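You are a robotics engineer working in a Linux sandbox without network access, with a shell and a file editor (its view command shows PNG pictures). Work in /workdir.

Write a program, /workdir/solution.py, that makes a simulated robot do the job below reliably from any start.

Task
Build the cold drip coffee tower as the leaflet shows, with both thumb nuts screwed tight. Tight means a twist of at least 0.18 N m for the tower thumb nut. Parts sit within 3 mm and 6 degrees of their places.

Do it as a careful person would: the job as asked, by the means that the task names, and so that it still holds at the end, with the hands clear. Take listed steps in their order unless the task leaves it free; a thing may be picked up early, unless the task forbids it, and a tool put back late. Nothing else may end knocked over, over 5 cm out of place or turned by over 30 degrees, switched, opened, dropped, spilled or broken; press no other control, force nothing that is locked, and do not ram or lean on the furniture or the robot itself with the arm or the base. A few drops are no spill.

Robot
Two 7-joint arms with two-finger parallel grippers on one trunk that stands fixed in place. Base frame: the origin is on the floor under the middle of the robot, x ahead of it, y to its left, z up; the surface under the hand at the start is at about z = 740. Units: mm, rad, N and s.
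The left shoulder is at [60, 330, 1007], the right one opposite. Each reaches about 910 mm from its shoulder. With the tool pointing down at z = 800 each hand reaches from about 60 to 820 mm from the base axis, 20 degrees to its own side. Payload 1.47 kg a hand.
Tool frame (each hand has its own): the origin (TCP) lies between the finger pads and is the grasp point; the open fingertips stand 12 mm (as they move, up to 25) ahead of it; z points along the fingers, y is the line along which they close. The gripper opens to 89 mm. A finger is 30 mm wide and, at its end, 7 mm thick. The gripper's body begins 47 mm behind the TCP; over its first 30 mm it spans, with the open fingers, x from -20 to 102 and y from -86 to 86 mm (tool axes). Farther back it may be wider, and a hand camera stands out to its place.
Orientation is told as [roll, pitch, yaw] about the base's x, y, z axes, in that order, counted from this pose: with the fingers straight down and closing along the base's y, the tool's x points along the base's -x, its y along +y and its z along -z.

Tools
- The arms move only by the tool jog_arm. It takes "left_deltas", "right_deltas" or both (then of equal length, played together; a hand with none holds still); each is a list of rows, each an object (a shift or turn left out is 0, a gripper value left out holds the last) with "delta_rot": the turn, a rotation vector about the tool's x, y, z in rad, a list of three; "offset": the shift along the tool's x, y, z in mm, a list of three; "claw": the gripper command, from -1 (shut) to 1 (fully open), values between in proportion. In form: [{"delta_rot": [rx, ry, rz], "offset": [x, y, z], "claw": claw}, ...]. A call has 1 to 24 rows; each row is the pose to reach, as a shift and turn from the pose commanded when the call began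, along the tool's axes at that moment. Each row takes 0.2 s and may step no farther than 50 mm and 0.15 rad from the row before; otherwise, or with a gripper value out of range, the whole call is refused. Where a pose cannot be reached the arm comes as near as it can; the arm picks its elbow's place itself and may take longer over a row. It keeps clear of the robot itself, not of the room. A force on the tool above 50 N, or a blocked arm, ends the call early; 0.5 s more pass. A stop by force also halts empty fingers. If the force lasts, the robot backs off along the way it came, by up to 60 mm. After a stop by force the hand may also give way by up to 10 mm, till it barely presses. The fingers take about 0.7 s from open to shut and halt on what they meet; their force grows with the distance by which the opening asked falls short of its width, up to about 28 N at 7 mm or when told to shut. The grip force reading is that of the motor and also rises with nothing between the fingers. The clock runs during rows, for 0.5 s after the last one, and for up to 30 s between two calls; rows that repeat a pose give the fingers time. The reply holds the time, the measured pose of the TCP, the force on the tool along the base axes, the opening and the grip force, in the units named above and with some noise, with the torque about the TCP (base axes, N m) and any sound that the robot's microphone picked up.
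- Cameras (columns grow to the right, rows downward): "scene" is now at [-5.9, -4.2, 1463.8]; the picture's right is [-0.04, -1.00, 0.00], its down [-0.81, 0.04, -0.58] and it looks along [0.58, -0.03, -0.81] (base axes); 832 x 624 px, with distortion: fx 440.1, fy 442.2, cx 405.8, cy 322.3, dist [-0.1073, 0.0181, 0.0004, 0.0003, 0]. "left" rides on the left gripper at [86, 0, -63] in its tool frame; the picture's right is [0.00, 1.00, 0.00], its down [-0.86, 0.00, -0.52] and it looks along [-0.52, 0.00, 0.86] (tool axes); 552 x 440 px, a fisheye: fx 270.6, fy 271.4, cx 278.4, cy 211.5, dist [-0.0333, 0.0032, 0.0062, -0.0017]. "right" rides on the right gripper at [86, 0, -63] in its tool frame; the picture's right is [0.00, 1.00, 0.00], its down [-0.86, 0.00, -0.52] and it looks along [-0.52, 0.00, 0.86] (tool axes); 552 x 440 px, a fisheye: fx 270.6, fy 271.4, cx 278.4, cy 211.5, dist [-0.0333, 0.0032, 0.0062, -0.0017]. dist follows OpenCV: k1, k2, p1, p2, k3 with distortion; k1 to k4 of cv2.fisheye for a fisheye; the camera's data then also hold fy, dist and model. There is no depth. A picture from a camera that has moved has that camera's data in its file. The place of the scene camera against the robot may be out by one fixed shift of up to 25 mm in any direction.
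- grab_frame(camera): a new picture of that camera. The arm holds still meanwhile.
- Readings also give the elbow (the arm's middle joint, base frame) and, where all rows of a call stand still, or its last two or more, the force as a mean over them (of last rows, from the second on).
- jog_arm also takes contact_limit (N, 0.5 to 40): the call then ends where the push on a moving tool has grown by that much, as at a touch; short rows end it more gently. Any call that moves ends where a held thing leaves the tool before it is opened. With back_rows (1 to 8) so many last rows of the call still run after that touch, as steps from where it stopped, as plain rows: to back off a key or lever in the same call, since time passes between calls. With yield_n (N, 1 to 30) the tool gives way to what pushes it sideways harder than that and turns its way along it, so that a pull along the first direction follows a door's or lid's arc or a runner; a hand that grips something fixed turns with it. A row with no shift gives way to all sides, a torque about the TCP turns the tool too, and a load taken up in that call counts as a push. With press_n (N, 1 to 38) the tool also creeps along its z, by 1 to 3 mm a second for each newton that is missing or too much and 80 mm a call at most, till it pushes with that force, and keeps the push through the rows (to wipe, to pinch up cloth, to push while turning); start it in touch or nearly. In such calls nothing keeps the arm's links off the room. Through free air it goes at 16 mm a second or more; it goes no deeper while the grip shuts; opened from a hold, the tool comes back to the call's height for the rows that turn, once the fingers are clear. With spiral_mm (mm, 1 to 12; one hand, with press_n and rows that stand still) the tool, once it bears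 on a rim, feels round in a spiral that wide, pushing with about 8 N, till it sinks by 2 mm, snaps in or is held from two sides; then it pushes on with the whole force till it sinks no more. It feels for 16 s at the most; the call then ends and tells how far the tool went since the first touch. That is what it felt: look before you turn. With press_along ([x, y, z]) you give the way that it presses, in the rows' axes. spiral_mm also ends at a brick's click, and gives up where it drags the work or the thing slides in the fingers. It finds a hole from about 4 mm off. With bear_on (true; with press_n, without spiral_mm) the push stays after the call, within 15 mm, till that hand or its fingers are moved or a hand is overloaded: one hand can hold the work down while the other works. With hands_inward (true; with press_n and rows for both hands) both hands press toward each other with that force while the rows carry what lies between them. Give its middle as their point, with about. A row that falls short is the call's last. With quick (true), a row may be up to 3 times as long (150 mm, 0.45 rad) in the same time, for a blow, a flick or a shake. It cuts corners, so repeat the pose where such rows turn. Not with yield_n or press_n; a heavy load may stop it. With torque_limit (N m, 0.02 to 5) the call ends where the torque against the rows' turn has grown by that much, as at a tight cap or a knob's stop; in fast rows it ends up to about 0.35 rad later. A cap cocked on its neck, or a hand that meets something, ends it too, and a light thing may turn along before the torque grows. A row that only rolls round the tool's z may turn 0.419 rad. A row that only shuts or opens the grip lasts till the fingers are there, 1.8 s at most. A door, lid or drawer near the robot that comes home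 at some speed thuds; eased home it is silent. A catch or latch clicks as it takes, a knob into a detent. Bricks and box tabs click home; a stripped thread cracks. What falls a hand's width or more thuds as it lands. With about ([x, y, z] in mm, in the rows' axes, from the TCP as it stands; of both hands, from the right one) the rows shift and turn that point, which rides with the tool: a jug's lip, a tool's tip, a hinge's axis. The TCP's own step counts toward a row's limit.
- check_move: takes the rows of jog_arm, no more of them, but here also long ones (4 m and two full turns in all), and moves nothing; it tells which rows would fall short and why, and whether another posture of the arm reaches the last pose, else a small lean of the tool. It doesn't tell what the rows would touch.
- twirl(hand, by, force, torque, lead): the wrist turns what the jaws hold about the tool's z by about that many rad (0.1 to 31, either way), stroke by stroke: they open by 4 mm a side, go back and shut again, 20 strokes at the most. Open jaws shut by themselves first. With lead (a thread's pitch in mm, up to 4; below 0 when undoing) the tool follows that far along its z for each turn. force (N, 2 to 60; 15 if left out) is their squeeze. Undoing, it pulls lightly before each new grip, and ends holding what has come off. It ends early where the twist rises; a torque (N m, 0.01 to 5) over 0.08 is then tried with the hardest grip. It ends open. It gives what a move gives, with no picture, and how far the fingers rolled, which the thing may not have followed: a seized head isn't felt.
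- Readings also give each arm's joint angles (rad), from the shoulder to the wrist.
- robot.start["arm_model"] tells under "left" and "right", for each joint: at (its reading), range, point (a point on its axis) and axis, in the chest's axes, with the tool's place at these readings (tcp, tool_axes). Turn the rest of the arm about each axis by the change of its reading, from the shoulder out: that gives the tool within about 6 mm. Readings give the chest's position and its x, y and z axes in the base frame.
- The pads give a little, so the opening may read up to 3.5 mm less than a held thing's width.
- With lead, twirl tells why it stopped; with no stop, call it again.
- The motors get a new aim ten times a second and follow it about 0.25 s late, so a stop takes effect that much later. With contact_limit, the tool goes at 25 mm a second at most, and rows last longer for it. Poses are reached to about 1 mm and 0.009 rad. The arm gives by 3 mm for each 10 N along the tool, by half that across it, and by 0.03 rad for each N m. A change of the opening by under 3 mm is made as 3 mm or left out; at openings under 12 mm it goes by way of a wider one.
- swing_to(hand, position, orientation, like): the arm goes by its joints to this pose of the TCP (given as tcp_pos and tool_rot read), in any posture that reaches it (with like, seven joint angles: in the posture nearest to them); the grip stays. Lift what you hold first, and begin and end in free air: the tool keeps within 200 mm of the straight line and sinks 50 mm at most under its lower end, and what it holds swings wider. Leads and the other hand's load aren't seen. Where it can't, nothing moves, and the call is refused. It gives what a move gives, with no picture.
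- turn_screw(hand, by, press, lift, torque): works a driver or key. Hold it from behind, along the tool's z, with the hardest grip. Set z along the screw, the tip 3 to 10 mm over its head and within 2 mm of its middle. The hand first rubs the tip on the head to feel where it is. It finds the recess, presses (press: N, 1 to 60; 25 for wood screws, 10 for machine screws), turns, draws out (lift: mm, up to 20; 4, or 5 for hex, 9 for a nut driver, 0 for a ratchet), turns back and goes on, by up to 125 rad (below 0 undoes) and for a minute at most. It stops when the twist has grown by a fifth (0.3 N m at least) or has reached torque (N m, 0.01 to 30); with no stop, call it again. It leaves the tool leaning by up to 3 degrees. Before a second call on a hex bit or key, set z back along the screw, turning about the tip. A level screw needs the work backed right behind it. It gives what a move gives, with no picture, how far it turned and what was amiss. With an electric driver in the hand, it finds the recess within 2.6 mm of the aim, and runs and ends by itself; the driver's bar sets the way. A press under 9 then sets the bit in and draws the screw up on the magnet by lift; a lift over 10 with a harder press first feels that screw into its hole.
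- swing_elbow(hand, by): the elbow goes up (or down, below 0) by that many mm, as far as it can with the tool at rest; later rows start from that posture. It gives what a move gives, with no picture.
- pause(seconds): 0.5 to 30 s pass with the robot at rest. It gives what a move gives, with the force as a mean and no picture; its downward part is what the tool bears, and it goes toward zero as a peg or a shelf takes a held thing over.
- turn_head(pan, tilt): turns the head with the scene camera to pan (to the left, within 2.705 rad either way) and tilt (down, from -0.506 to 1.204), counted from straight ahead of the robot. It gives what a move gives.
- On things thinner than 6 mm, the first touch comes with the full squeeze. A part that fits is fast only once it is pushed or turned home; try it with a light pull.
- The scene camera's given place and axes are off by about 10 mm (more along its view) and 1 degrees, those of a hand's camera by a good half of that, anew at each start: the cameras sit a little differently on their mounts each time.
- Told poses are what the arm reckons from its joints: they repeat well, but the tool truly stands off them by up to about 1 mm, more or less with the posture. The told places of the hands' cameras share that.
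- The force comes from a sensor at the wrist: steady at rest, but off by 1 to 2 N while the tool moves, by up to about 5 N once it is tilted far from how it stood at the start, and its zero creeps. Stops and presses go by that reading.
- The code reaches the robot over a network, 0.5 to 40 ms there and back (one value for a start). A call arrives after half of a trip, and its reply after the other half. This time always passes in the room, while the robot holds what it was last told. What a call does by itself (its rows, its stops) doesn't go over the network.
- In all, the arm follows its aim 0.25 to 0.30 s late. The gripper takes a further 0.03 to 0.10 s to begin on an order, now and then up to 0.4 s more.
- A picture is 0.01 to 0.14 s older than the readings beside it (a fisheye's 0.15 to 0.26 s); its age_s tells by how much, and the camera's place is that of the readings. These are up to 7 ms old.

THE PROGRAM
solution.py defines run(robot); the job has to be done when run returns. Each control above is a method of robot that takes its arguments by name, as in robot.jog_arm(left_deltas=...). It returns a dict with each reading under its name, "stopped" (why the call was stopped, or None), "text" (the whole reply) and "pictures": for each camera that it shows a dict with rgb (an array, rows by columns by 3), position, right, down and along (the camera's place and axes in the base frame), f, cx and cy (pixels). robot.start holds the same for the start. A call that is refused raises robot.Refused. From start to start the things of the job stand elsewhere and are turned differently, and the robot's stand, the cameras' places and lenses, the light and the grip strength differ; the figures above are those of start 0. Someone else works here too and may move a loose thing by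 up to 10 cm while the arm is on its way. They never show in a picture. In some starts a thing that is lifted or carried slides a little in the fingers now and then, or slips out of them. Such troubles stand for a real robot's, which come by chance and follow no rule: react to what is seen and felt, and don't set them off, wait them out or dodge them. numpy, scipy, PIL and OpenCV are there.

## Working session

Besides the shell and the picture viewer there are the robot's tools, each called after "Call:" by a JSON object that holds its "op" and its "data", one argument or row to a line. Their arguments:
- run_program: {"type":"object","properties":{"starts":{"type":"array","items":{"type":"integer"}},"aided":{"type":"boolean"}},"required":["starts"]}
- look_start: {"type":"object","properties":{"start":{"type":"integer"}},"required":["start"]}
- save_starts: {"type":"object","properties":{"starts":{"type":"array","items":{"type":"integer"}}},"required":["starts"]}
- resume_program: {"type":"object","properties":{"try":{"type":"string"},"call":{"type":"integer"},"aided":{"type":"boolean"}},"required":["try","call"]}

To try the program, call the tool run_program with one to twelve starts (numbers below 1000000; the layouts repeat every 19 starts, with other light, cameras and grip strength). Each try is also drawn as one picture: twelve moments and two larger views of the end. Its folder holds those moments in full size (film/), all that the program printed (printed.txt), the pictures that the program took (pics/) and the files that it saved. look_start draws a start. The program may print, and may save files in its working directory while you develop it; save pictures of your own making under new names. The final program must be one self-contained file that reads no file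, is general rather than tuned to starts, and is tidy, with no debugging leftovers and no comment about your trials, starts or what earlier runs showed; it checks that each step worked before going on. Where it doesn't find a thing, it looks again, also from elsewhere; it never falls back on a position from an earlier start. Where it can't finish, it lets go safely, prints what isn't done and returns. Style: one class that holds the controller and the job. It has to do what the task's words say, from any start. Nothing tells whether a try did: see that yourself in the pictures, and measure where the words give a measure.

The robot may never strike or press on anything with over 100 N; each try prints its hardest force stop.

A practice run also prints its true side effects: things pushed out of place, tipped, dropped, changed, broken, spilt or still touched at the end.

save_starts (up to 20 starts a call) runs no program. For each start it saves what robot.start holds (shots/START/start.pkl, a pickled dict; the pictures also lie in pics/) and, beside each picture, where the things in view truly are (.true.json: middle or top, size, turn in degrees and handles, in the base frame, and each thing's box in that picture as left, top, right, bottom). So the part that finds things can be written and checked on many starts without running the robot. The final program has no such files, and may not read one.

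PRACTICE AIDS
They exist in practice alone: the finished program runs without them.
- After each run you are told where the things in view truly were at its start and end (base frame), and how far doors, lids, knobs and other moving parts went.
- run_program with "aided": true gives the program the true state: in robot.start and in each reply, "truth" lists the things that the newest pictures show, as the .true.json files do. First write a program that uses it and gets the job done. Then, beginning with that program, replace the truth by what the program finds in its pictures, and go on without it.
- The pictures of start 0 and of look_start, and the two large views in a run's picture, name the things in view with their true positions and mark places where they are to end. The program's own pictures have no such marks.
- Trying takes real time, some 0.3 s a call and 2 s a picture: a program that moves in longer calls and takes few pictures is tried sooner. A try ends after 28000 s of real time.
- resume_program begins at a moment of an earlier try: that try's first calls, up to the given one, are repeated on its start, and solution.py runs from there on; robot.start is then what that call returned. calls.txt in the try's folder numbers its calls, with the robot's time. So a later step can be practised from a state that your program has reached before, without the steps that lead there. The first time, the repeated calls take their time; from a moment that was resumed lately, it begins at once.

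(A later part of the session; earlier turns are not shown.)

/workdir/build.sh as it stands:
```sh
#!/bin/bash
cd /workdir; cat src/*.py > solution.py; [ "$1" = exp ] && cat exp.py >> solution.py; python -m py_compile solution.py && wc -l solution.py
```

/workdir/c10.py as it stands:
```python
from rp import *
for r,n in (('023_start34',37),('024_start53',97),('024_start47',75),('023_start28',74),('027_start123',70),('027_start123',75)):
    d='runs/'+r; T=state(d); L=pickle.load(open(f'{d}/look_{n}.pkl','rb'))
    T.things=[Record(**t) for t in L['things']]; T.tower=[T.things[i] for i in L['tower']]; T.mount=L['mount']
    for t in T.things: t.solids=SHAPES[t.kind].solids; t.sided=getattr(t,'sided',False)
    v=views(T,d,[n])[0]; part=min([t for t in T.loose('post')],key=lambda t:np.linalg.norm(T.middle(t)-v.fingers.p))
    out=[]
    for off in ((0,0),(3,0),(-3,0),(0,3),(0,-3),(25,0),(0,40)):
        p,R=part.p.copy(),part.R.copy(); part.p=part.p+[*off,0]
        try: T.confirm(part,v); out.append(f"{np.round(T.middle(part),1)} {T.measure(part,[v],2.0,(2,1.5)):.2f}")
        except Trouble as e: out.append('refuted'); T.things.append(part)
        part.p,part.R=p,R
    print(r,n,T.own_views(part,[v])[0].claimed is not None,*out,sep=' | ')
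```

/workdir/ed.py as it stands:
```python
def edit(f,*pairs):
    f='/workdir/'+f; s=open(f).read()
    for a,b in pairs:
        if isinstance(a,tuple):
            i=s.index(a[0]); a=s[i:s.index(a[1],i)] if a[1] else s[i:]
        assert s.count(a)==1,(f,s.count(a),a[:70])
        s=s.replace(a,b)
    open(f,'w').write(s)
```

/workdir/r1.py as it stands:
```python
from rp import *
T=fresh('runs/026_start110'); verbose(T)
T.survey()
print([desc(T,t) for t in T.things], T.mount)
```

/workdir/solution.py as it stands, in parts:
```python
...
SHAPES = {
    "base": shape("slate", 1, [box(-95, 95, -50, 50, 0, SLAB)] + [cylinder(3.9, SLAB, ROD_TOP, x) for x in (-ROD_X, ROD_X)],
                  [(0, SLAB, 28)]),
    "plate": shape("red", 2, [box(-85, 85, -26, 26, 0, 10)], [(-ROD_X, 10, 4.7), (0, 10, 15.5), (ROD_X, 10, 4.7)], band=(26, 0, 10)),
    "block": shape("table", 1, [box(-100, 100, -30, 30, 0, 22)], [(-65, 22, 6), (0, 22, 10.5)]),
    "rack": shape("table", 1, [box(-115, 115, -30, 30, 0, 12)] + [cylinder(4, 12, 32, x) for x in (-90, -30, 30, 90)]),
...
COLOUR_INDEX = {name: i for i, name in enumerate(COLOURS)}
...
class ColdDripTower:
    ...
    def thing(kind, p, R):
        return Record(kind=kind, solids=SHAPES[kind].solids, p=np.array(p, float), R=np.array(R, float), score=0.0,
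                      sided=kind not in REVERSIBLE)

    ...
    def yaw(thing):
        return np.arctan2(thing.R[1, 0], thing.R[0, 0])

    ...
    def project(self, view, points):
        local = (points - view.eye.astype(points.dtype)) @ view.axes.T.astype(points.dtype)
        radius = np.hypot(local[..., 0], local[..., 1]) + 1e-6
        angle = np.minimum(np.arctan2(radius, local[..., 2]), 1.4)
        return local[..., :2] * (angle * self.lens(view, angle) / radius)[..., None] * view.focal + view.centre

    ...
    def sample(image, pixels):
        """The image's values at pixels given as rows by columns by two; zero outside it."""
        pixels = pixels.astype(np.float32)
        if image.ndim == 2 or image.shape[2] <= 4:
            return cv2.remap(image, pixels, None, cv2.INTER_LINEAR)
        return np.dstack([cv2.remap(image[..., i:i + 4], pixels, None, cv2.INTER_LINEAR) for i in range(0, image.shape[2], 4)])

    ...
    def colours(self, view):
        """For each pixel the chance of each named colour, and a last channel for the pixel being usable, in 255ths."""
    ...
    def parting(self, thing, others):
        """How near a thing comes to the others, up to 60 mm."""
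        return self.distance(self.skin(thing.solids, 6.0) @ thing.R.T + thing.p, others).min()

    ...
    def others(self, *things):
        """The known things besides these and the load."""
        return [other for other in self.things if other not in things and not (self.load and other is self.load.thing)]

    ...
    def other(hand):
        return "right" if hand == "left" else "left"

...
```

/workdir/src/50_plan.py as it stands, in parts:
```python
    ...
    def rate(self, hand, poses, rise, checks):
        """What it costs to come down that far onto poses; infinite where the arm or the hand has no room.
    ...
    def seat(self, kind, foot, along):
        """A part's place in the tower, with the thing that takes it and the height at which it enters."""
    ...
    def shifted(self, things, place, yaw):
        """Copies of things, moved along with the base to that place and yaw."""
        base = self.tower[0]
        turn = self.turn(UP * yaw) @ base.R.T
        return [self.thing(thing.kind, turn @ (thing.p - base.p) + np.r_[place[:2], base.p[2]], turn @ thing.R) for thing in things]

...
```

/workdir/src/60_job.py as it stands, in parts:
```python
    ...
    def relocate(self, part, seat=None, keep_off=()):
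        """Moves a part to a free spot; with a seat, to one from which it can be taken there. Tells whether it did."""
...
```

```bash
cd /workdir && export OMP_NUM_THREADS=1 && ./build.sh && cp solution.py final_028.py && rm -rf src_bak11 && cp -r src src_bak11 && python -m pyflakes solution.py 2>&1 | head; diff <(cat src_bak10/*.py) solution.py; awk 'length>150' solution.py | wc -l
```

```text
1920 solution.py
python3.13: No module named pyflakes
87a88,89
> # The least share of a thing that shows its colour, where that is not a quarter. Glass and slate can take on any.
> PURITY = {"red": 0.5, "brass": 0.5, "white": 0.5, "black": 0.33, "glass": 0.0, "slate": 0.0}
106,107c108,109
< HOVER, GAP, RELEASE, TOUCH, PLAY = 70.0, 22.0, 10.0, 4.5, 1.0
< NUT_REACH, TRAIL, SEATED = 662.0, 124.0, 0.35
---
> HOVER, GAP, RELEASE, TOUCH, PLAY, OVERREACH = 70.0, 22.0, 10.0, 4.5, 1.0, 11.0
> NUT_REACH, TRAIL, SEATED, GAUGED = 662.0, 124.0, 0.35, 0.33
296c298
<                       told_eye=np.array(picture["position"], float), dist=picture["dist"], colours=None, carried=[],
---
>                       told_eye=np.array(picture["position"], float), dist=picture["dist"], colours=None, carried=[], claimed=None,
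383,384c385,386
<     def find_edges(self, image, pixels, normals, reach):
<         """How far along its normal each pixel has an edge, and how much that edge is to be trusted."""
---
>     def find_edges(self, view, pixels, normals, reach):
>         """How far along its normal each pixel has an edge that is not claimed yet, and how much that edge is to be trusted."""
388c390
<         profile = sum(self.sample(image, line + s * beside) for s in (-1, 0, 1)) / 3
---
>         profile = sum(self.sample(view.smooth, line + s * beside) for s in (-1, 0, 1)) / 3
391a394,395
>         if view.claimed is not None:
>             merit *= self.sample(view.claimed, line[:, 2:-2]) < 0.5
419c423,424
<         still = Record(smooth=np.median([v.smooth for v in views], axis=0), grain=np.mean([v.grain for v in views], axis=0))
---
>         still = Record(smooth=np.median([v.smooth for v in views], axis=0), grain=np.mean([v.grain for v in views], axis=0),
>                        claimed=None)
428c433
<             offset, trust = self.find_edges(still.smooth, pixels, normals, reach)
---
>             offset, trust = self.find_edges(still, pixels, normals, reach)
475a481,491
>     def own_views(self, thing, views):
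>         """The best views of a thing, with the edges claimed that belong to neighbours of its colour."""
>         alike = [other for other in self.others(thing) if SHAPES[other.kind].colour == SHAPES[thing.kind].colour and self.parting(thing, [other]) < 8]
>         views = [Record(**vars(view)) for view in self.best_views(thing, views, 7)]
>         for view in views if alike else ():
>             view.claimed = np.zeros(view.rgb.shape[:2], np.float32)
>             for pixel in self.seen_edges(view, alike, [], 0.5)[1]:
>                 cv2.circle(view.claimed, np.int32(16 * pixel), 20, 1, -1, shift=4)
>             view.grain = view.grain * (1 - view.claimed[..., None])
>         return views
> 
481,483c497,502
<     def support(self, things, views, others=()):
<         """How well edges in the pictures follow the outlines of things, from zero to one, and on how many points."""
<         agreement = []
---
>     def support(self, things, views, others=(), slack=1):
>         """How well edges in the pictures follow the outlines of things, from zero to one, and on how many points.
> 
>         Among neighbours of the same colour edges are faint, so that there only their direction counts.
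>         """
>         total, count = 0.0, 0
485,490c504,515
<             points, pixels, normals = self.seen_edges(view, things, others, 4.0)
<             if len(points):
<                 offset, trust = self.find_edges(view.smooth, pixels, normals, 2)
<                 agreement.append(trust * np.exp(-offset ** 2 / 0.8) * (1 + self.alignment(view, pixels[None], normals)[0]) / 2)
<         count = sum(map(len, agreement))
<         return (np.concatenate(agreement).mean() if count else 0.0), count
---
>             _, pixels, normals = self.seen_edges(view, things, others, 4.0)
>             if len(pixels):
>                 agreement = self.alignment(view, pixels[None], normals)[0]
>                 if view.claimed is None:
>                     offset, trust = self.find_edges(view, pixels, normals, slack + 1)
>                     agreement = trust * np.exp(-(offset / slack) ** 2 / 0.8) * (1 + agreement) / 2
>                 total, count = total + agreement.sum(), count + len(pixels)
>         return total / max(count, 1), count
> 
>     def coloured(self, thing, views):
>         """Whether enough of what the pictures show of a thing has its colour."""
>         return self.hue(thing, views) >= PURITY.get(SHAPES[thing.kind].colour, 0.25)
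514c539
<                     offset, trust = self.find_edges(view.smooth, pixels, normals, reach)
---
>                     offset, trust = self.find_edges(view, pixels, normals, reach)
600d624
<             cells, spots = cells[self.over_table(spots, 0)], spots[self.over_table(spots, 0)]
601a626,627
>             vacant = self.over_table(spots, 0) & (self.distance(spots + 10 * UP, self.things, 10.0) > 6)
>             cells, spots = cells[vacant], spots[vacant]
621c647
<         return sorted(guesses, key=lambda thing: -thing.score)[:2 * shape.count + len(tilts)]
---
>         return sorted(guesses, key=lambda thing: -thing.score)[:2 * (shape.count + len(tilts))]
694c720
<         others, views = self.others(thing), self.best_views(thing, views, 7)
---
>         others, views = self.others(thing), self.own_views(thing, views)
704c730
<         views = self.best_views(thing, views, 7)
---
>         views = self.own_views(thing, views)
736c762,763
<             refuted = any(other.kind == thing.kind and np.linalg.norm(self.middle(other) - self.middle(thing)) < 12 for other in self.refuted)
---
>             refuted = [other for other in self.refuted if other.kind == thing.kind and np.linalg.norm(self.middle(other) - self.middle(thing)) < 30]
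>             same = any(np.linalg.norm(other.p - thing.p) < 12 and other.R[:, 2] @ thing.R[:, 2] > 0.9 for other in refuted)
738c765
<             return thing.score + 0.03 * (thing.R[2, 2] > 0.99) - 0.1 * far - 0.3 * refuted
---
>             return thing.score + 0.03 * (thing.R[2, 2] > 0.99) - 0.1 * far - 0.2 * bool(refuted) - 0.1 * same
747c774,775
<             if self.missing(thing.kind) and self.plausible(thing) and self.measure(thing, views, 2.0, (2, 1.5)) > least:
---
>             if (self.missing(thing.kind) and self.plausible(thing) and self.measure(thing, views, 2.0, (2, 1.5)) > least
>                     and self.coloured(thing, views)):
752c780
<     def find(self, views):
---
>     def find(self, views, leniency=0.0):
767c795
<                     for thing in self.round_guesses(kind, (0,) + SHAPES[kind].rests, views, volume) + strays(kind)], views, 0.3)
---
>                     for thing in self.round_guesses(kind, (0,) + SHAPES[kind].rests, views, volume) + strays(kind)], views, 0.3 - leniency)
1369c1397
<         for shift in np.roll(SURVEY_SHIFTS, -first, 0):
---
>         for shift, leniency in zip(np.roll(SURVEY_SHIFTS, -first, 0), (0.0, 0.0, 0.07)):
1383c1411
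<             self.find(views)
---
>             self.find(views, leniency)
1404c1432
<         if self.sits(seat, views) < max(min(scores), SEATED):
---
>         if self.sits(seat, views) < max(min(scores), SEATED) or not self.coloured(self.seated(seat), views):
1427a1456
>         score = self.support(self.tower, views, others)[0]
1430c1459
<         return self.support(self.tower, views, others)[0]
---
>         return score
1456a1486,1500
>         if part.kind not in REVERSIBLE + ("beaker",) and self.looks_reversed(part, view):
>             self.refute(part)
>             raise Trouble(f"the {part.kind} is the other way round")
> 
>     def looks_reversed(self, part, view):
>         """Whether the view speaks for a part being turned end over end, about its middle or about its widest wall."""
>         p, R, ground, scores = part.p, part.R, self.lowest(part), []
>         for pivot in (SHAPES[part.kind].height / 2, part.solids[part.solids[:, 3].argmax(), 2]):
>             part.p, part.R = p + 2 * pivot * R[:, 2], R * [-1, 1, -1]
>             part.p[2] += ground - self.lowest(part)
>             scores.append(self.measure(part, [view], 4.0, (8, 5, 3, 2)))
>         part.p, part.R = p, R
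>         score = self.measure(part, [view], 2.0, (2, 1.5))
>         part.p, part.R = p, R
>         return max(scores) > score + 0.06
1470c1514,1520
<         """Measures how the load sits in the fingers. With less faith it is sooner taken to have slid or turned."""
---
>         """Measures how the load sits in the fingers. Tells whether the view shows it there.
> 
>         It is readily taken to have slid down, less so to have turned or moved aside; with less faith, sooner.
>         """
>         def doubt(shifts, angle):
>             return 0.04 * np.abs(shifts[..., 0]) + np.maximum(0.006 * shifts[..., 2], -0.04 * shifts[..., 2]) + 0.7 * abs(angle)
> 
1472,1475c1522,1527
<         tool, part, others, view.carried = self.axes(pose), self.load.thing, self.tower, []
<         shifts, kept, trials = np.mgrid[-14:15, :1, -14:15].reshape(3, -1).T @ tool.T, self.copy(part), []
<         self.fit([kept], [view], [0.004, 0.004, 0.004, 1.0, 0.5, 0.7], (4, 3, 2, 1.5), others, tool)
<         kept.score = self.support([kept], [view], others)[0]
---
>         tool, part, others = self.axes(pose), self.load.thing, self.tower
>         aside = np.cross(UP, tool[:, 1]) / np.linalg.norm(tool[:2, 1])
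>         frame, grip = np.c_[aside, tool[:, 1], np.cross(aside, tool[:, 1])], pose[:3] + 15 * tool[:, 2]
>         shifts, trials, view.carried = np.mgrid[-12:13, :1, -8:15].reshape(3, -1).T, [self.copy(part)], []
>         self.fit(trials, [view], [0.004, 0.004, 0.004, 1.0, 0.5, 0.7], (4, 3, 2, 1.5), others, tool)
>         trials[0].doubt = 0.0
1477c1529
<             turn, grip = self.turn(tool[:, 1] * angle), pose[:3] + 15 * tool[:, 2]
---
>             turn = self.turn(tool[:, 1] * angle)
1479,1482c1531,1534
<             trial.p += shifts[(self.edge_scores(trial, shifts, [view]) - 0.01 * np.linalg.norm(shifts, axis=1)).argmax()]
<             self.fit([trial], [view], [0.004, 0.03, 0.004, 1.0, 0.5, 1.0], (4, 3, 2, 1.5), others, tool)
<             trial.score = self.support([trial], [view], others)[0]
<             trial.change = np.linalg.norm(self.middle(trial) - self.middle(kept)) + 40 * np.linalg.norm(trial.R[:, 2] - kept.R[:, 2])
---
>             trial.p += frame @ shifts[(self.edge_scores(trial, shifts @ frame.T, [view]) - faith * doubt(shifts, 0) / 2).argmax()]
>             self.fit([trial], [view], [0.004, 0.02, 0.004, 0.7, 0.5, 1.0], (4, 3, 2, 1.5), others, frame)
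>             turn = trial.R @ part.R.T
>             trial.doubt = 0.12 + doubt((trial.p + turn @ (grip - part.p) - grip) @ frame, Rotation.from_matrix(turn).magnitude())
1484,1489c1536,1543
<         slid = max(trials, key=lambda trial: trial.score - 0.01 * trial.change)
<         best = slid if slid.score - kept.score > faith * (0.1 + 0.04 * slid.change * (kept.score > 0.36)) else kept
<         if best.score < 0.25:
<             raise Trouble(f"the {part.kind} does not sit in the fingers as it should")
<         part.p, part.R, view.carried = best.p, best.R, [best]
<         self.hold(part)
---
>         for trial in trials:
>             trial.score = self.support([trial], [view], others, 2)[0]
>         best = max(trials, key=lambda trial: (trial.score > GAUGED, trial.score - faith * trial.doubt))
>         if best.score > GAUGED:
>             part.p, part.R = best.p, best.R
>             self.hold(part)
>         view.carried = [self.copy(part)]
>         return best.score > GAUGED
1504a1559,1562
>     def seated(self, seat):
>         """A part at its final place in a seat."""
>         return self.thing(seat.kind, np.r_[seat.p[:2], self.table + seat.foot], seat.R)
> 
1507,1508c1565
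<         home = np.r_[seat.p[:2], self.table + seat.foot]
<         part = self.thing(seat.kind, home, seat.R)
---
>         part, home = self.seated(seat), self.seated(seat).p
1515,1517c1572,1573
<         part = self.thing(seat.kind, np.r_[seat.p[:2], self.table + seat.foot], seat.R)
<         self.things.append(part)
<         self.tower.append(part)
---
>         self.tower.append(self.seated(seat))
>         self.things.append(self.tower[-1])
1576c1632,1633
<             self.gauge(views[-1], faith)
---
>             if not self.gauge(views[-1], faith):
>                 raise Trouble(f"the {seat.kind} does not sit in the fingers as it should")
1590c1647
<         deepest, misses = np.inf, 0
---
>         deepest, misses, bottom = np.inf, 0, home - (THREAD_LENGTH - 1 if part.kind == "nut" else OVERREACH)
1593,1594c1650,1653
<                 self.sink(home + 7, 4.0)
<             elif not self.sink(max(home - 6, part.p[2] - 21), 1.0) and part.p[2] < home - 4:
---
>                 met = self.sink(home + 7, 4.0)
>             else:
>                 met = self.sink(max(bottom, part.p[2] - 21), 1.0)
>             if not met and part.p[2] < bottom + 2:
1602c1661
<             if inside and part.p[2] < home + (3.0 if misses > 1 else 1.8):
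---
>             if met and inside and part.p[2] < home + (3.0 if misses > 1 else 1.8):
1619c1678
<         for faith in (1.0, 0.0):
---
>         for faith in (1.0, 0.25):
1674c1733
<                 self.gauge(self.look(hand))
---
>                 gauged = self.gauge(self.look(hand))
1676c1735,1736
<                 if self.sink(spot.p[2] + 7, 4.0) or not self.sink(spot.p[2] - 6, 1.0):
---
>                 early = self.sink(spot.p[2] + 7, 4.0)
>                 if gauged if early else not self.sink(spot.p[2] - OVERREACH, 1.0):
1711c1771
<                 if part.sided and (not thing.sided or abs(thing.R[2, 2]) < 0.5) and np.linalg.norm(thing.p - part.p) < 90:
---
>                 if part.sided and part.kind in ("nut", "beaker") and (not thing.sided or abs(thing.R[2, 2]) < 0.5) and np.linalg.norm(thing.p - part.p) < 90:
2
```

```bash
cd /workdir && export OMP_NUM_THREADS=1 && timeout 560 python r1.py 2>&1 | cut -c1-420
```

```text
sweep left 8
sweep right 8
 adopt 0.38 plate(665,-115,z739,t0 s0.69)* base(711,58,z740,t0 s0.62)* block(526,-187,z739,t0 s0.58)* plate(600,235,z739,t0 s0.52)* rack(689,281,z740,t0 s0.52)* plate(659,-89,z738,t0 s0.40) rack(690,229,z740,t0 s0.36) block(533,-128,z739,t0 s0.34) plate(603,258,z740,t0 s0.32) plate(596,211,z740,t0 s0.31) rack(527,-187,z742,t0 s0.29) block(689,296,z740,t0 s0.27) block(689,259,z739,t0 s0.25) base(687,57,z740,t0 s0.24) 
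 adopt 0.45 spreader(472,-395,z739,t0 s0.73)* nozzle(479,-20,z739,t0 s0.63)* nut(476,151,z740,t0 s0.61)* nut(572,362,z740,t0 s0.59)* post(794,153,z740,t0 s0.57)* lid(519,-254,z761,t0 s0.54)* basket(411,31,z740,t0 s0.51)* post(510,393,z740,t0 s0.51)* post(556,459,z740,t0 s0.51)* funnel(456,488,z740,t0 s0.49)* flask(608,-413,z740,t0 s0.47)* cup(548,44,z740,t0 s0.46)* beaker(495,212,z739,t0 s0.33) nut(480,-23,z740,t0 s0
 adopt 0.3 post(610,273,z749,t89 s0.45)* beaker(495,212,z739,t0 s0.33)* post(595,273,z750,t90 s0.28) beaker(871,625,z740,t89 s0.22) post(665,-73,z749,t89 s0.16) post(639,-75,z749,t88 s0.15) post(681,-162,z749,t91 s0.15) post(944,489,z739,t91 s0.15) post(947,530,z740,t0 s0.13) post(660,-164,z750,t90 s0.12) beaker(496,213,z740,t90 s0.12) post(577,195,z749,t92 s0.07) post(606,189,z750,t91 s0.06) post(821,148,z739,t88 s0
 adopt 0.38 
['plate(665,-115,z740,t0 s0.69)', 'base(711,58,z740,t0 s0.62)', 'block(526,-187,z740,t0 s0.58)', 'plate(600,235,z740,t0 s0.52)', 'rack(689,281,z740,t0 s0.52)', 'spreader(472,-395,z740,t0 s0.73)', 'nozzle(479,-20,z740,t0 s0.63)', 'nut(476,151,z740,t0 s0.61)', 'nut(572,362,z740,t0 s0.59)', 'post(794,153,z740,t0 s0.57)', 'lid(519,-254,z762,t0 s0.54)', 'basket(411,31,z740,t0 s0.51)', 'post(510,393,z740,t0 s0.51)', 'post(
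```

```bash
cd /workdir && export OMP_NUM_THREADS=1 && awk 'length>148 {print FILENAME": "$0}' src/*.py; python - <<'E'
from ed import edit
edit('src/30_fit.py',('''        alike = [other for other in self.others(thing) if SHAPES[other.kind].colour == SHAPES[thing.kind].colour and self.parting(thing, [other]) < 8]
''','''        colour = SHAPES[thing.kind].colour
        alike = [other for other in self.others(thing) if SHAPES[other.kind].colour == colour and self.parting(thing, [other]) < 8]
'''))
edit('src/60_job.py',('''                if part.sided and part.kind in ("nut", "beaker") and (not thing.sided or abs(thing.R[2, 2]) < 0.5) and np.linalg.norm(thing.p - part.p) < 90:
''','''                if (part.sided and part.kind in ("nut", "beaker") and (not thing.sided or abs(thing.R[2, 2]) < 0.5)
                        and np.linalg.norm(thing.p - part.p) < 90):
'''))
E
./build.sh && cp solution.py final_028.py && rm -rf src_bak11 && cp -r src src_bak11 && python c10.py | cut -c1-120 && tail -5 solution.py
```

```text
src/30_fit.py:         alike = [other for other in self.others(thing) if SHAPES[other.kind].colour == SHAPES[thing.kind].colour and self.parting(thing, [other]) < 8]
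src/30_fit.py:                 total += self.sample(self.colours(view)[..., [COLOUR_INDEX[SHAPES[thing.kind].colour], -1]], self.project(view, shown)[None])[0].sum(0)
src/50_plan.py:                 cost += self.rate(hand, poses + np.r_[pull.shift, 0, 0, 0], rise, [(38, others + self.shifted(self.tower, end.p, self.yaw(end)))]) / 2
src/60_job.py:                 if part.sided and part.kind in ("nut", "beaker") and (not thing.sided or abs(thing.R[2, 2]) < 0.5) and np.linalg.norm(thing.p - part.p) < 90:
src/60_job.py:         if any(self.relocate(part, seat) for part in filter(self.ready, parts)) or any(map(self.rake if seat.kind == "plate" else self.right, parts)):
1922 solution.py
023_start34 | 37 | True | [611.3 271.4 759.8] 0.55 | [611.7 271.7 759.8] 0.56 | [611.1 270.9 759.8] 0.54 | [611.3 272.1 
024_start53 | 97 | True | [610.4 273.8 759.8] 0.74 | [610.4 273.7 759.8] 0.74 | [610.3 273.8 759.8] 0.73 | [610.3 273.9 
024_start47 | 75 | True | [442.3 142.5 759.8] 0.63 | [442.6 142.5 759.8] 0.63 | [442.3 142.5 759.8] 0.63 | [442.6 142.7 
023_start28 | 74 | True | [441.9 141.6 759.8] 0.65 | [442.  141.6 759.8] 0.65 | [441.9 141.6 759.8] 0.65 | [441.9 141.6 
027_start123 | 70 | True | [443.8 141.4 759.8] 0.83 | [443.8 141.4 759.8] 0.83 | [443.8 141.4 759.8] 0.83 | [443.8 141.4
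027_start123 | 75 | True | [434.   67.7 757. ] 0.79 | [434.   67.8 757.3] 0.79 | [433.9  67.7 757. ] 0.79 | [433.9  68. 
        print("Not done: " + ", ".join(left) if left else "The tower is built and both nuts are tight.")


def run(robot):
    ColdDripTower(robot).build()
```

```bash
cd /workdir && export OMP_NUM_THREADS=1 && python - <<'E'
from ed import edit
edit('src/30_fit.py',('''                total += self.sample(self.colours(view)[..., [COLOUR_INDEX[SHAPES[thing.kind].colour], -1]], self.project(view, shown)[None])[0].sum(0)
''','''                chances = self.colours(view)[..., [COLOUR_INDEX[SHAPES[thing.kind].colour], -1]]
                total += self.sample(chances, self.project(view, shown)[None])[0].sum(0)
'''))
edit('src/50_plan.py',('''                cost += self.rate(hand, poses + np.r_[pull.shift, 0, 0, 0], rise, [(38, others + self.shifted(self.tower, end.p, self.yaw(end)))]) / 2
''','''                pulled = self.shifted(self.tower, end.p, self.yaw(end))
                cost += self.rate(hand, poses + np.r_[pull.shift, 0, 0, 0], rise, [(38, others + pulled)]) / 2
'''))
edit('src/60_job.py',('''        if any(self.relocate(part, seat) for part in filter(self.ready, parts)) or any(map(self.rake if seat.kind == "plate" else self.right, parts)):
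''','''        if (any(self.relocate(part, seat) for part in filter(self.ready, parts))
                or any(map(self.rake if seat.kind == "plate" else self.right, parts))):
'''))
E
./build.sh && cp solution.py final_028.py && rm -rf src_bak11 && cp -r src src_bak11 && cat src/50_plan.py; timeout 200 python c1.py 0 1
```

```text
1925 solution.py
    # ------------------------------------------------------------------ planning

    def grasps(self, kind):
        """Ways to hold a part: its place and axes in the tool frame, and how much worse than the best that way is."""
        radius, z0, z1 = SHAPES[kind].band
        tip, grasps = self.fingertip(2 * radius), []
        shifts = (0,) if SHAPES[kind].solids[0, 6] else (0, 15, -15, 30, -30, 50, -50, 70, -70)
        for tilt in np.radians((0, 12, -12, 24, -24, 35, -35, 45, -45, 55, -55)):
            R = self.axes([0, 0, 0, 0, tilt, 0]).T
            for across in (10, 4, -3, -6) if tilt else (0,):
                lowest = z0 + 2.2 + (15 - across) * abs(np.sin(tilt))
                heights = {max(lowest, z1 - depth) for depth in ((20, 38) if z1 - z0 > 14 else (14, 5))}
                for height, shift in itertools.product(heights, shifts):
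                    touching = min(z1 - height, (15 + across) / (abs(np.sin(tilt)) + 1e-6))
                    if touching > 0.28 * min(z1 - z0, 14):
                        penalty = 4 * abs(tilt) + 0.5 * (tilt < 0) + 10 / touching + 0.03 * (abs(shift) + abs(across) + z1 - height)
                        p = np.array([across * np.sign(tilt), 0, tip]) - R @ [shift, 0, height]
                        grasps.append(Record(p=p, R=R, tilt=tilt, width=2 * radius, penalty=penalty))
        return sorted(grasps, key=lambda grasp: grasp.penalty)

    def makeshift_grasps(self, part):
        """Ways to take a fallen part from any side, by its widest wall or by its two ends; the firmest first."""
        solids, grasps = SHAPES[part.kind].solids, []
        _, _, middle, radius, _, half, _ = solids[solids[:, 3].argmax()]
        sides = [(self.axes([0, 0, 0, 0, tilt, 0]).T, 2 * radius, half * UP) for tilt in np.radians(np.arange(-180, 180, 10))]
        if part.kind in REVERSIBLE and abs(part.R[2, 2]) < 0.5:
            sides += [(np.array([[0, -s, 0], [0, 0, s], [-1, 0, 0.0]]), 2 * half, np.array([radius, 0, 0])) for s in (-1, 1)]
        for (R, width, contact), across, depth in itertools.product(sides, (0, 5, -5, 9, -9, 11.2, -11.2, 12.5, -12.5), (1.5, 3, 7, 14)):
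            for along in (0, 0.6, -0.6) if contact[2] > 15 else (0,):
                line = [across, 0, -depth] + np.outer(np.linspace(-1, 1, 41) - along, R @ contact)
                touching = 2 * contact.sum() * (np.abs(line - [0, 0, -15.5]) < 14.9).all(1).mean()
                if touching > 4:
                    penalty = 10 / min(touching, 20) + 3 / depth + 0.06 * abs(across) + abs(along) + 2 * (contact[0] > 0)
                    p = [across, 0, self.fingertip(width) - depth] - R @ (middle * UP + along * contact)
                    grasps.append(Record(p=p, R=R, tilt=np.arccos(-R[2, 2]), width=width, penalty=penalty))
        return sorted(self.off_table(grasps, part), key=lambda grasp: grasp.penalty)

    def off_table(self, grasps, thing):
        """Those of the grasps with which the hand stays off the table, around a thing in this pose."""
        def clear(grasp):
            poses = self.holding("left", grasp, thing, self.spins(thing)[::7])
            poses = poses[np.abs(poses[:, 4]) < STEEPEST]
            return len(poses) and self.room(poses, grasp.width, []).min(1).max() > 0
        return filter(clear, grasps)

    def spins(self, thing):
        """The turns about its own axis at which a thing can be taken."""
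        if not thing.solids[0, 6]:
            return np.array([0, np.pi])
        if abs(thing.R[2, 2]) < 0.98:
            level = np.arctan2(thing.R[2, 1], thing.R[2, 0])
            return level + np.add.outer([0, np.pi], [0, -0.1, 0.1, -0.25, 0.25, -0.45, 0.45]).ravel()
        return np.arange(0, 2 * np.pi, np.pi / 16)

    def holding(self, hand, grasp, thing, spins):
        """Poses of the tool that hold a thing with this grasp, at each of the spins."""
        R = thing.R @ self.turn(np.outer(spins, UP)) @ grasp.R.T
        return self.pose_of(hand, thing.p - R @ grasp.p, R)

    def rate(self, hand, poses, rise, checks):
        """What it costs to come down that far onto poses; infinite where the arm or the hand has no room.

        checks: pairs of an opening and the bodies that the hand has to clear with it.
        """
        wrists = poses[:, :3] - 270 * self.axes(poses)[:, :, 2]
        fine = np.linalg.norm(wrists - self.arms[hand].points[1], axis=1) < LONGEST_STRETCH + 110
        fine &= np.abs(poses[:, 4]) < STEEPEST
        cost, spare = np.zeros(len(poses)), np.full((len(poses), 3), np.inf)
        for i, (height, (opening, bodies)) in enumerate(itertools.product(np.arange(0, rise, 13.0), checks)):
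            if fine.any():
                spare[fine] = np.minimum(spare[fine], self.room(self.raised(poses[fine], height), opening, bodies))
                fine &= spare.min(1) > 0
            if fine.any() and i == 0:
                cost[fine] = self.strain(hand, np.vstack([poses[fine], self.raised(poses[fine], rise)]), bodies).reshape(2, -1).max(0)
                fine &= np.isfinite(cost)
        return np.where(fine, cost + 0.12 * np.maximum(8 - spare, 0).sum(1), np.inf)

    def takes(self, hand, grasp, part):
        """The poses that take a part with a grasp, and their costs, for each way up that it may have and each opening."""
        bodies, spins = self.obstacles(hand, part), self.spins(part)
        for stance, (extra, slack) in itertools.product([self.copy(part)] + [self.flipped(part)] * (not part.sided), ((0, 18), (1, 9))):
            poses, opening = self.holding(hand, grasp, stance, spins), min(grasp.width + slack, FULLY_OPEN)
            cost = extra + 0.3 * np.abs(poses[:, 5]) + self.rate(hand, poses, HOVER, [(grasp.width, bodies), (opening, bodies + [part])])
            if np.isfinite(cost).any():
                yield Record(stance=stance, opening=opening, spins=spins, poses=poses, cost=cost)

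    def usable(self, grasps, part):
        """Those of the grasps with which a hand can take a part from where it is."""
        return (grasp for grasp in grasps if any(any(self.takes(hand, grasp, part)) for hand in SIDE))

    def plan(self, parts, seat, grasps=None):
        """The best way to take one of the parts to a seat with one grasp, or None."""
        queue, order, rise = [], itertools.count(), seat.entry - seat.p[2] + GAP

        def expand(hand, grasp):
            bodies = self.obstacles(hand, parts[0] if len(parts) == 1 else None)
            places = self.holding(hand, grasp, seat, self.spins(seat))
            placing = self.rate(hand, places, rise, [(grasp.width, bodies), (min(grasp.width + RELEASE, FULLY_OPEN), bodies + [seat])])
            for part in parts if np.isfinite(placing).any() else ():
                for take in self.takes(hand, grasp, part):
                    yaws = take.poses[:, 3, None]
                    cost = take.cost[:, None] + placing + 0.1 * np.abs(yaws - places[:, 3])
                    for _ in range(3):
                        i, j = np.unravel_index(cost.argmin(), cost.shape)
                        if np.isfinite(cost[i, j]):
                            heapq.heappush(queue, (grasp.penalty + cost[i, j] - (self.lowest(part) > self.table + 5), next(order), Record(
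                                hand=hand, grasp=grasp, part=part, stance=take.stance, spin=take.spins[i], opening=take.opening,
                                pick=take.poses[i], place=places[j], rise=rise)))
                        cost[(np.abs(yaws - yaws[i]) < 0.5) & (np.abs(places[:, 3] - places[j, 3]) < 0.5)] = np.inf

        for grasp, hand in itertools.product(self.grasps(seat.kind) if grasps is None else grasps, SIDE):
            if not (seat.kind == "nut" and seat.holder and grasp.tilt):
                heapq.heappush(queue, (grasp.penalty + 1.5, next(order), (hand, grasp)))
        tests = 0
        while queue and tests < 25:
            entry = heapq.heappop(queue)[2]
            if isinstance(entry, tuple):
                expand(*entry)
            elif self.workable(entry):
                return entry
            else:
                tests += 1
        return None

    def workable(self, plan):
        """Whether there are free ways to a plan's part and on to its seat, and the arm gets along them."""
        hand, hover = plan.hand, self.raised(plan.pick, HOVER)
        load = Record(thing=plan.part, p=plan.grasp.p, R=plan.grasp.R)
        there = self.route(hand, self.pose(hand), hover, self.width(hand), self.obstacles(hand))
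        on = there and self.route(hand, hover, self.raised(plan.place, plan.rise), plan.grasp.width, self.obstacles(hand, plan.part), load)
        return bool(on) and self.can_follow(hand, there + [plan.pick, hover] + on + [plan.place])

    def seat(self, kind, foot, along):
        """A part's place in the tower, with the thing that takes it and the height at which it enters."""
        base = self.tower[0]
        holder = base if kind in ON_RODS else [thing for thing in self.tower if thing.kind not in ("post", "nut")][-1]
        seat = self.thing(kind, holder.p + holder.R @ [along, 0, 0], base.R)
        seat.p[2] = self.table + foot + THREAD_LENGTH * (kind == "nut")
        seat.holder, seat.foot, seat.along = holder, foot, along
        seat.entry = self.table + ROD_TOP if kind in ON_RODS else seat.p[2] + SHAPES[kind].plug
        return seat

    def free_spots(self, part, keep_off=()):
        """Places on the table at which a part can be set down, roomy ones near it and near the middle first."""
        is_round = part.solids[0, 6]
        bodies = self.others(part) + list(keep_off)
        tower = Record(solids=np.array([box(-120, 120, -75, 75, 0, 50)]), p=self.tower[0].p, R=self.tower[0].R)
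        grid = np.array(list(itertools.product(range(280, 661, 20), range(-560, 561, 20), [0] if is_round else np.arange(6) * np.pi / 6)))
        reach = np.multiply.outer([0] if is_round else [-65, -30, 0, 30, 65], np.c_[np.cos(grid[:, 2]), np.sin(grid[:, 2])])
        points = np.pad(grid[:, :2] + reach, ((0, 0), (0, 0), (0, 1)), constant_values=self.table + 8)
        room = self.distance(points, bodies + [tower], 110.0).min(0) - SHAPES[part.kind].band[0]
        room = np.minimum(room, 2 * self.gap(points + 60 * UP, [], 60.0).min(0) - 50)
        room[~self.over_table(points.reshape(-1, 3), 60).reshape(points.shape[:2]).all(0)] = 0
        cost = 0.3 * np.linalg.norm(grid[:, :2] - [440, 0.4 * part.p[1]], axis=1) - 3 * np.minimum(room, 55)
        cost[room < 22] = np.inf
        for _ in range(12):
            x, y, yaw = best = grid[cost.argmin()]
            if np.isfinite(cost.min()):
                spot = self.thing(part.kind, [x, y, self.table], self.turn(UP * yaw))
                spot.holder, spot.entry = None, self.table + HOVER - GAP
                yield spot
            cost[np.linalg.norm((grid - best) * [1, 1, 100], axis=1) < 70] = np.inf

    def leaning(self, part, spots, tilt):
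        """Seats in which a part touches the table at that tilt in degrees, at each of the spots and facing all ways."""
        for spot, yaw in itertools.product(spots, np.pi / 4 * np.array([2, 6, 3, 5, 1, 7, 4, 0])):
            seat = self.rest_pose(part.kind, tilt, yaw)
            seat.p += spot.p
            seat.holder, seat.entry, seat.spot = None, seat.p[2] + HOVER - GAP, spot
            if self.parting(seat, self.others(part)) > 18:
                yield seat

    def plan_from(self, stand, part, seat):
        """The plan that would take a part to a seat if it stood like that."""
        pose = part.p, part.R
        part.p, part.R = stand.p, stand.R
        plan = self.plan([part], seat)
        part.p, part.R = pose
        return plan

    def plan_righting(self, part):
        """A plan and a seat with which a fallen part comes to stand, or else to lie where that is easier; or None."""
        all_grasps, spots = self.makeshift_grasps(part), list(itertools.islice(self.free_spots(part), 5))
        for tilt in LEANS.get(part.kind, (90,)) + (self.tilt(part),) * int(self.tilt(part) > 120):
            seats = list(self.leaning(part, spots, tilt))
            grasps = seats and list(itertools.islice(self.usable(self.off_table(all_grasps, seats[0]), part), 30))
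            for seat in seats:
                plan = self.plan([part], seat, grasps)
                if plan and (not 80 < tilt < 100 or self.plan_from(seat, part, seat.spot)):
                    return plan, seat
        return None

    def riders(self, plate):
        """The loose things that stand on a plate."""
        return [thing for thing in self.others(plate, *self.tower) if self.lowest(thing) > self.table + 4 and self.parting(thing, [plate]) < 4]

    def ready(self, part):
        """Whether a part may go straight to its seat. Which end of the beaker is open shows only once it stands."""
        return not (part.kind == "plate" and self.riders(part) or part.kind == "beaker" and self.tilt(part) > 10)

    def plan_rake(self, plate):
        """The hand and the ends of the longest free stroke that draws a far plate toward the robot by its far side, or None."""
        hand = min(SIDE, key=lambda hand: np.linalg.norm(plate.p - self.arms[hand].points[0]))
        outward = (plate.p - self.arms[hand].points[0]) * [1, 1, 0]
        away, bodies = plate.R[:, 1] * np.sign(plate.R[:, 1] @ outward), self.obstacles(hand, plate)
        askew, tilts = np.array(list(itertools.product(np.linspace(-1, 1, 9), (0.25, -0.25, 0.4, -0.4, 0.6, -0.6)))).T
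        R = self.axes(np.c_[np.zeros((len(tilts), 3)), np.arctan2(away[1], away[0]) + askew + np.pi * (tilts < 0), tilts, 0 * tilts])
        corner = np.r_[(plate.p + away * (SHAPES["plate"].band[0] + 17))[:2], self.table + 3]
        starts = self.pose_of(hand, corner - R[:, :, 0] * 15 * np.sign(tilts)[:, None] - R[:, :, 2] * self.fingertip(0), R)
        cost = np.abs(askew) + self.rate(hand, starts, HOVER, [(0, bodies + [plate])])
        plan, stroke = None, np.r_[away, 0, 0, 0]
        for length in range(10, 91, 10) if away @ outward > 450 else ():
            cost += self.rate(hand, starts - (length + 10) * stroke, HOVER, [(0, bodies)]) / 9
            if not np.isfinite(cost.min()) or self.parting(self.thing("plate", plate.p - length * away, plate.R), bodies) < 10:
                break
            plan = Record(hand=hand, start=starts[cost.argmin()], end=starts[cost.argmin()] - (length + 10) * stroke)
        return plan

    def shifted(self, things, place, yaw):
        """Copies of things, moved along with the base to that place and yaw."""
        base = self.tower[0]
        turn = self.turn(UP * yaw) @ base.R.T
        return [self.thing(thing.kind, turn @ (thing.p - base.p) + np.r_[place[:2], base.p[2]], turn @ thing.R) for thing in things]

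    def in_reach(self, base, margin=0.0):
        """Whether an upright tool gets onto both rods of a base, as it has to for the nuts."""
        rods = base.p + np.outer([-ROD_X, ROD_X], base.R[:, 0])
        reach = np.min([np.linalg.norm(rods[:, :2] - arm.points[0, :2], axis=1) for arm in self.arms.values()], 0)
        return reach.max() < NUT_REACH - margin

    def pulls(self):
        """Ways to bring the base within reach by one of its rods, short and unhindered ones first.

        The base may keep its yaw or swing in behind the rod like a trailer, so both need room.
        """
        base, pulls = self.tower[0], []
        yaw, outline = self.yaw(base), self.skin(base.solids[:1], 10.0)
        for along, angle in itertools.product((-ROD_X, ROD_X), np.radians(np.arange(-90, 91, 15))):
            direction, swept = self.turn(UP * (yaw + angle))[:, 0] * np.sign(along), []
            for length in range(20, 301, 20):
                for turn in (0, angle - 2 * np.arctan(np.tan(angle / 2) * np.exp(-length / TRAIL))):
                    place = base.p + along * base.R[:, 0] + length * direction - along * self.turn(UP * (yaw + turn))[:, 0]
                    swept += self.shifted([base], place, yaw + turn)
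                if all(self.in_reach(end, 12.0) for end in swept[-2:]):
                    points = np.vstack([outline @ body.R.T + body.p for body in swept])
                    blockers = [thing for thing in self.loose() if self.distance(points, [thing], 15.0).min() < 8]
                    if (self.over_table(points, 10).all() and self.gap(points + 25 * UP, [], 20.0).min() > 8
                            and all(SHAPES[thing.kind].band for thing in blockers)):
                        cost = length + 100 * abs(turn) + sum(250 + 200 * (thing.kind in ("nozzle", "plate")) for thing in blockers)
                        pulls.append(Record(cost=cost, along=along, shift=length * direction, swept=swept, blockers=blockers))
                    break
        return sorted(pulls, key=lambda pull: pull.cost)

    def plan_pull(self, pull):
        """The hand and the pose with which to take the rod for a pull, or None."""
        rod, options = self.seat("post", SLAB, pull.along), []
        rise, spins = rod.entry - rod.p[2] - 20, self.spins(rod)
        for hand, grasp in itertools.product(SIDE, [grasp for grasp in self.grasps("post") if grasp.tilt > 0.55][:6]):
            poses = self.holding(hand, grasp, rod, spins)
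            others = [body for body in self.obstacles(hand) if all(body is not thing for thing in self.tower + pull.blockers)]
            cost = grasp.penalty + self.rate(hand, poses, rise, [(38, others + self.tower)])
            for end in pull.swept[-2:]:
                pulled = self.shifted(self.tower, end.p, self.yaw(end))
                cost += self.rate(hand, poses + np.r_[pull.shift, 0, 0, 0], rise, [(38, others + pulled)]) / 2
            for share in np.linspace(0, 1, len(pull.swept) // 2 + 1):
                cost[self.room(poses + np.r_[share * pull.shift, 0, 0, 0], 38, others).min(1) < 0] = np.inf
            options.append(Record(cost=cost.min(), hand=hand, pose=poses[cost.argmin()], rise=rise))
        best = min(options, key=lambda option: option.cost)
        return best if np.isfinite(best.cost) else None

027_start134 MISS [] odd [] []
```

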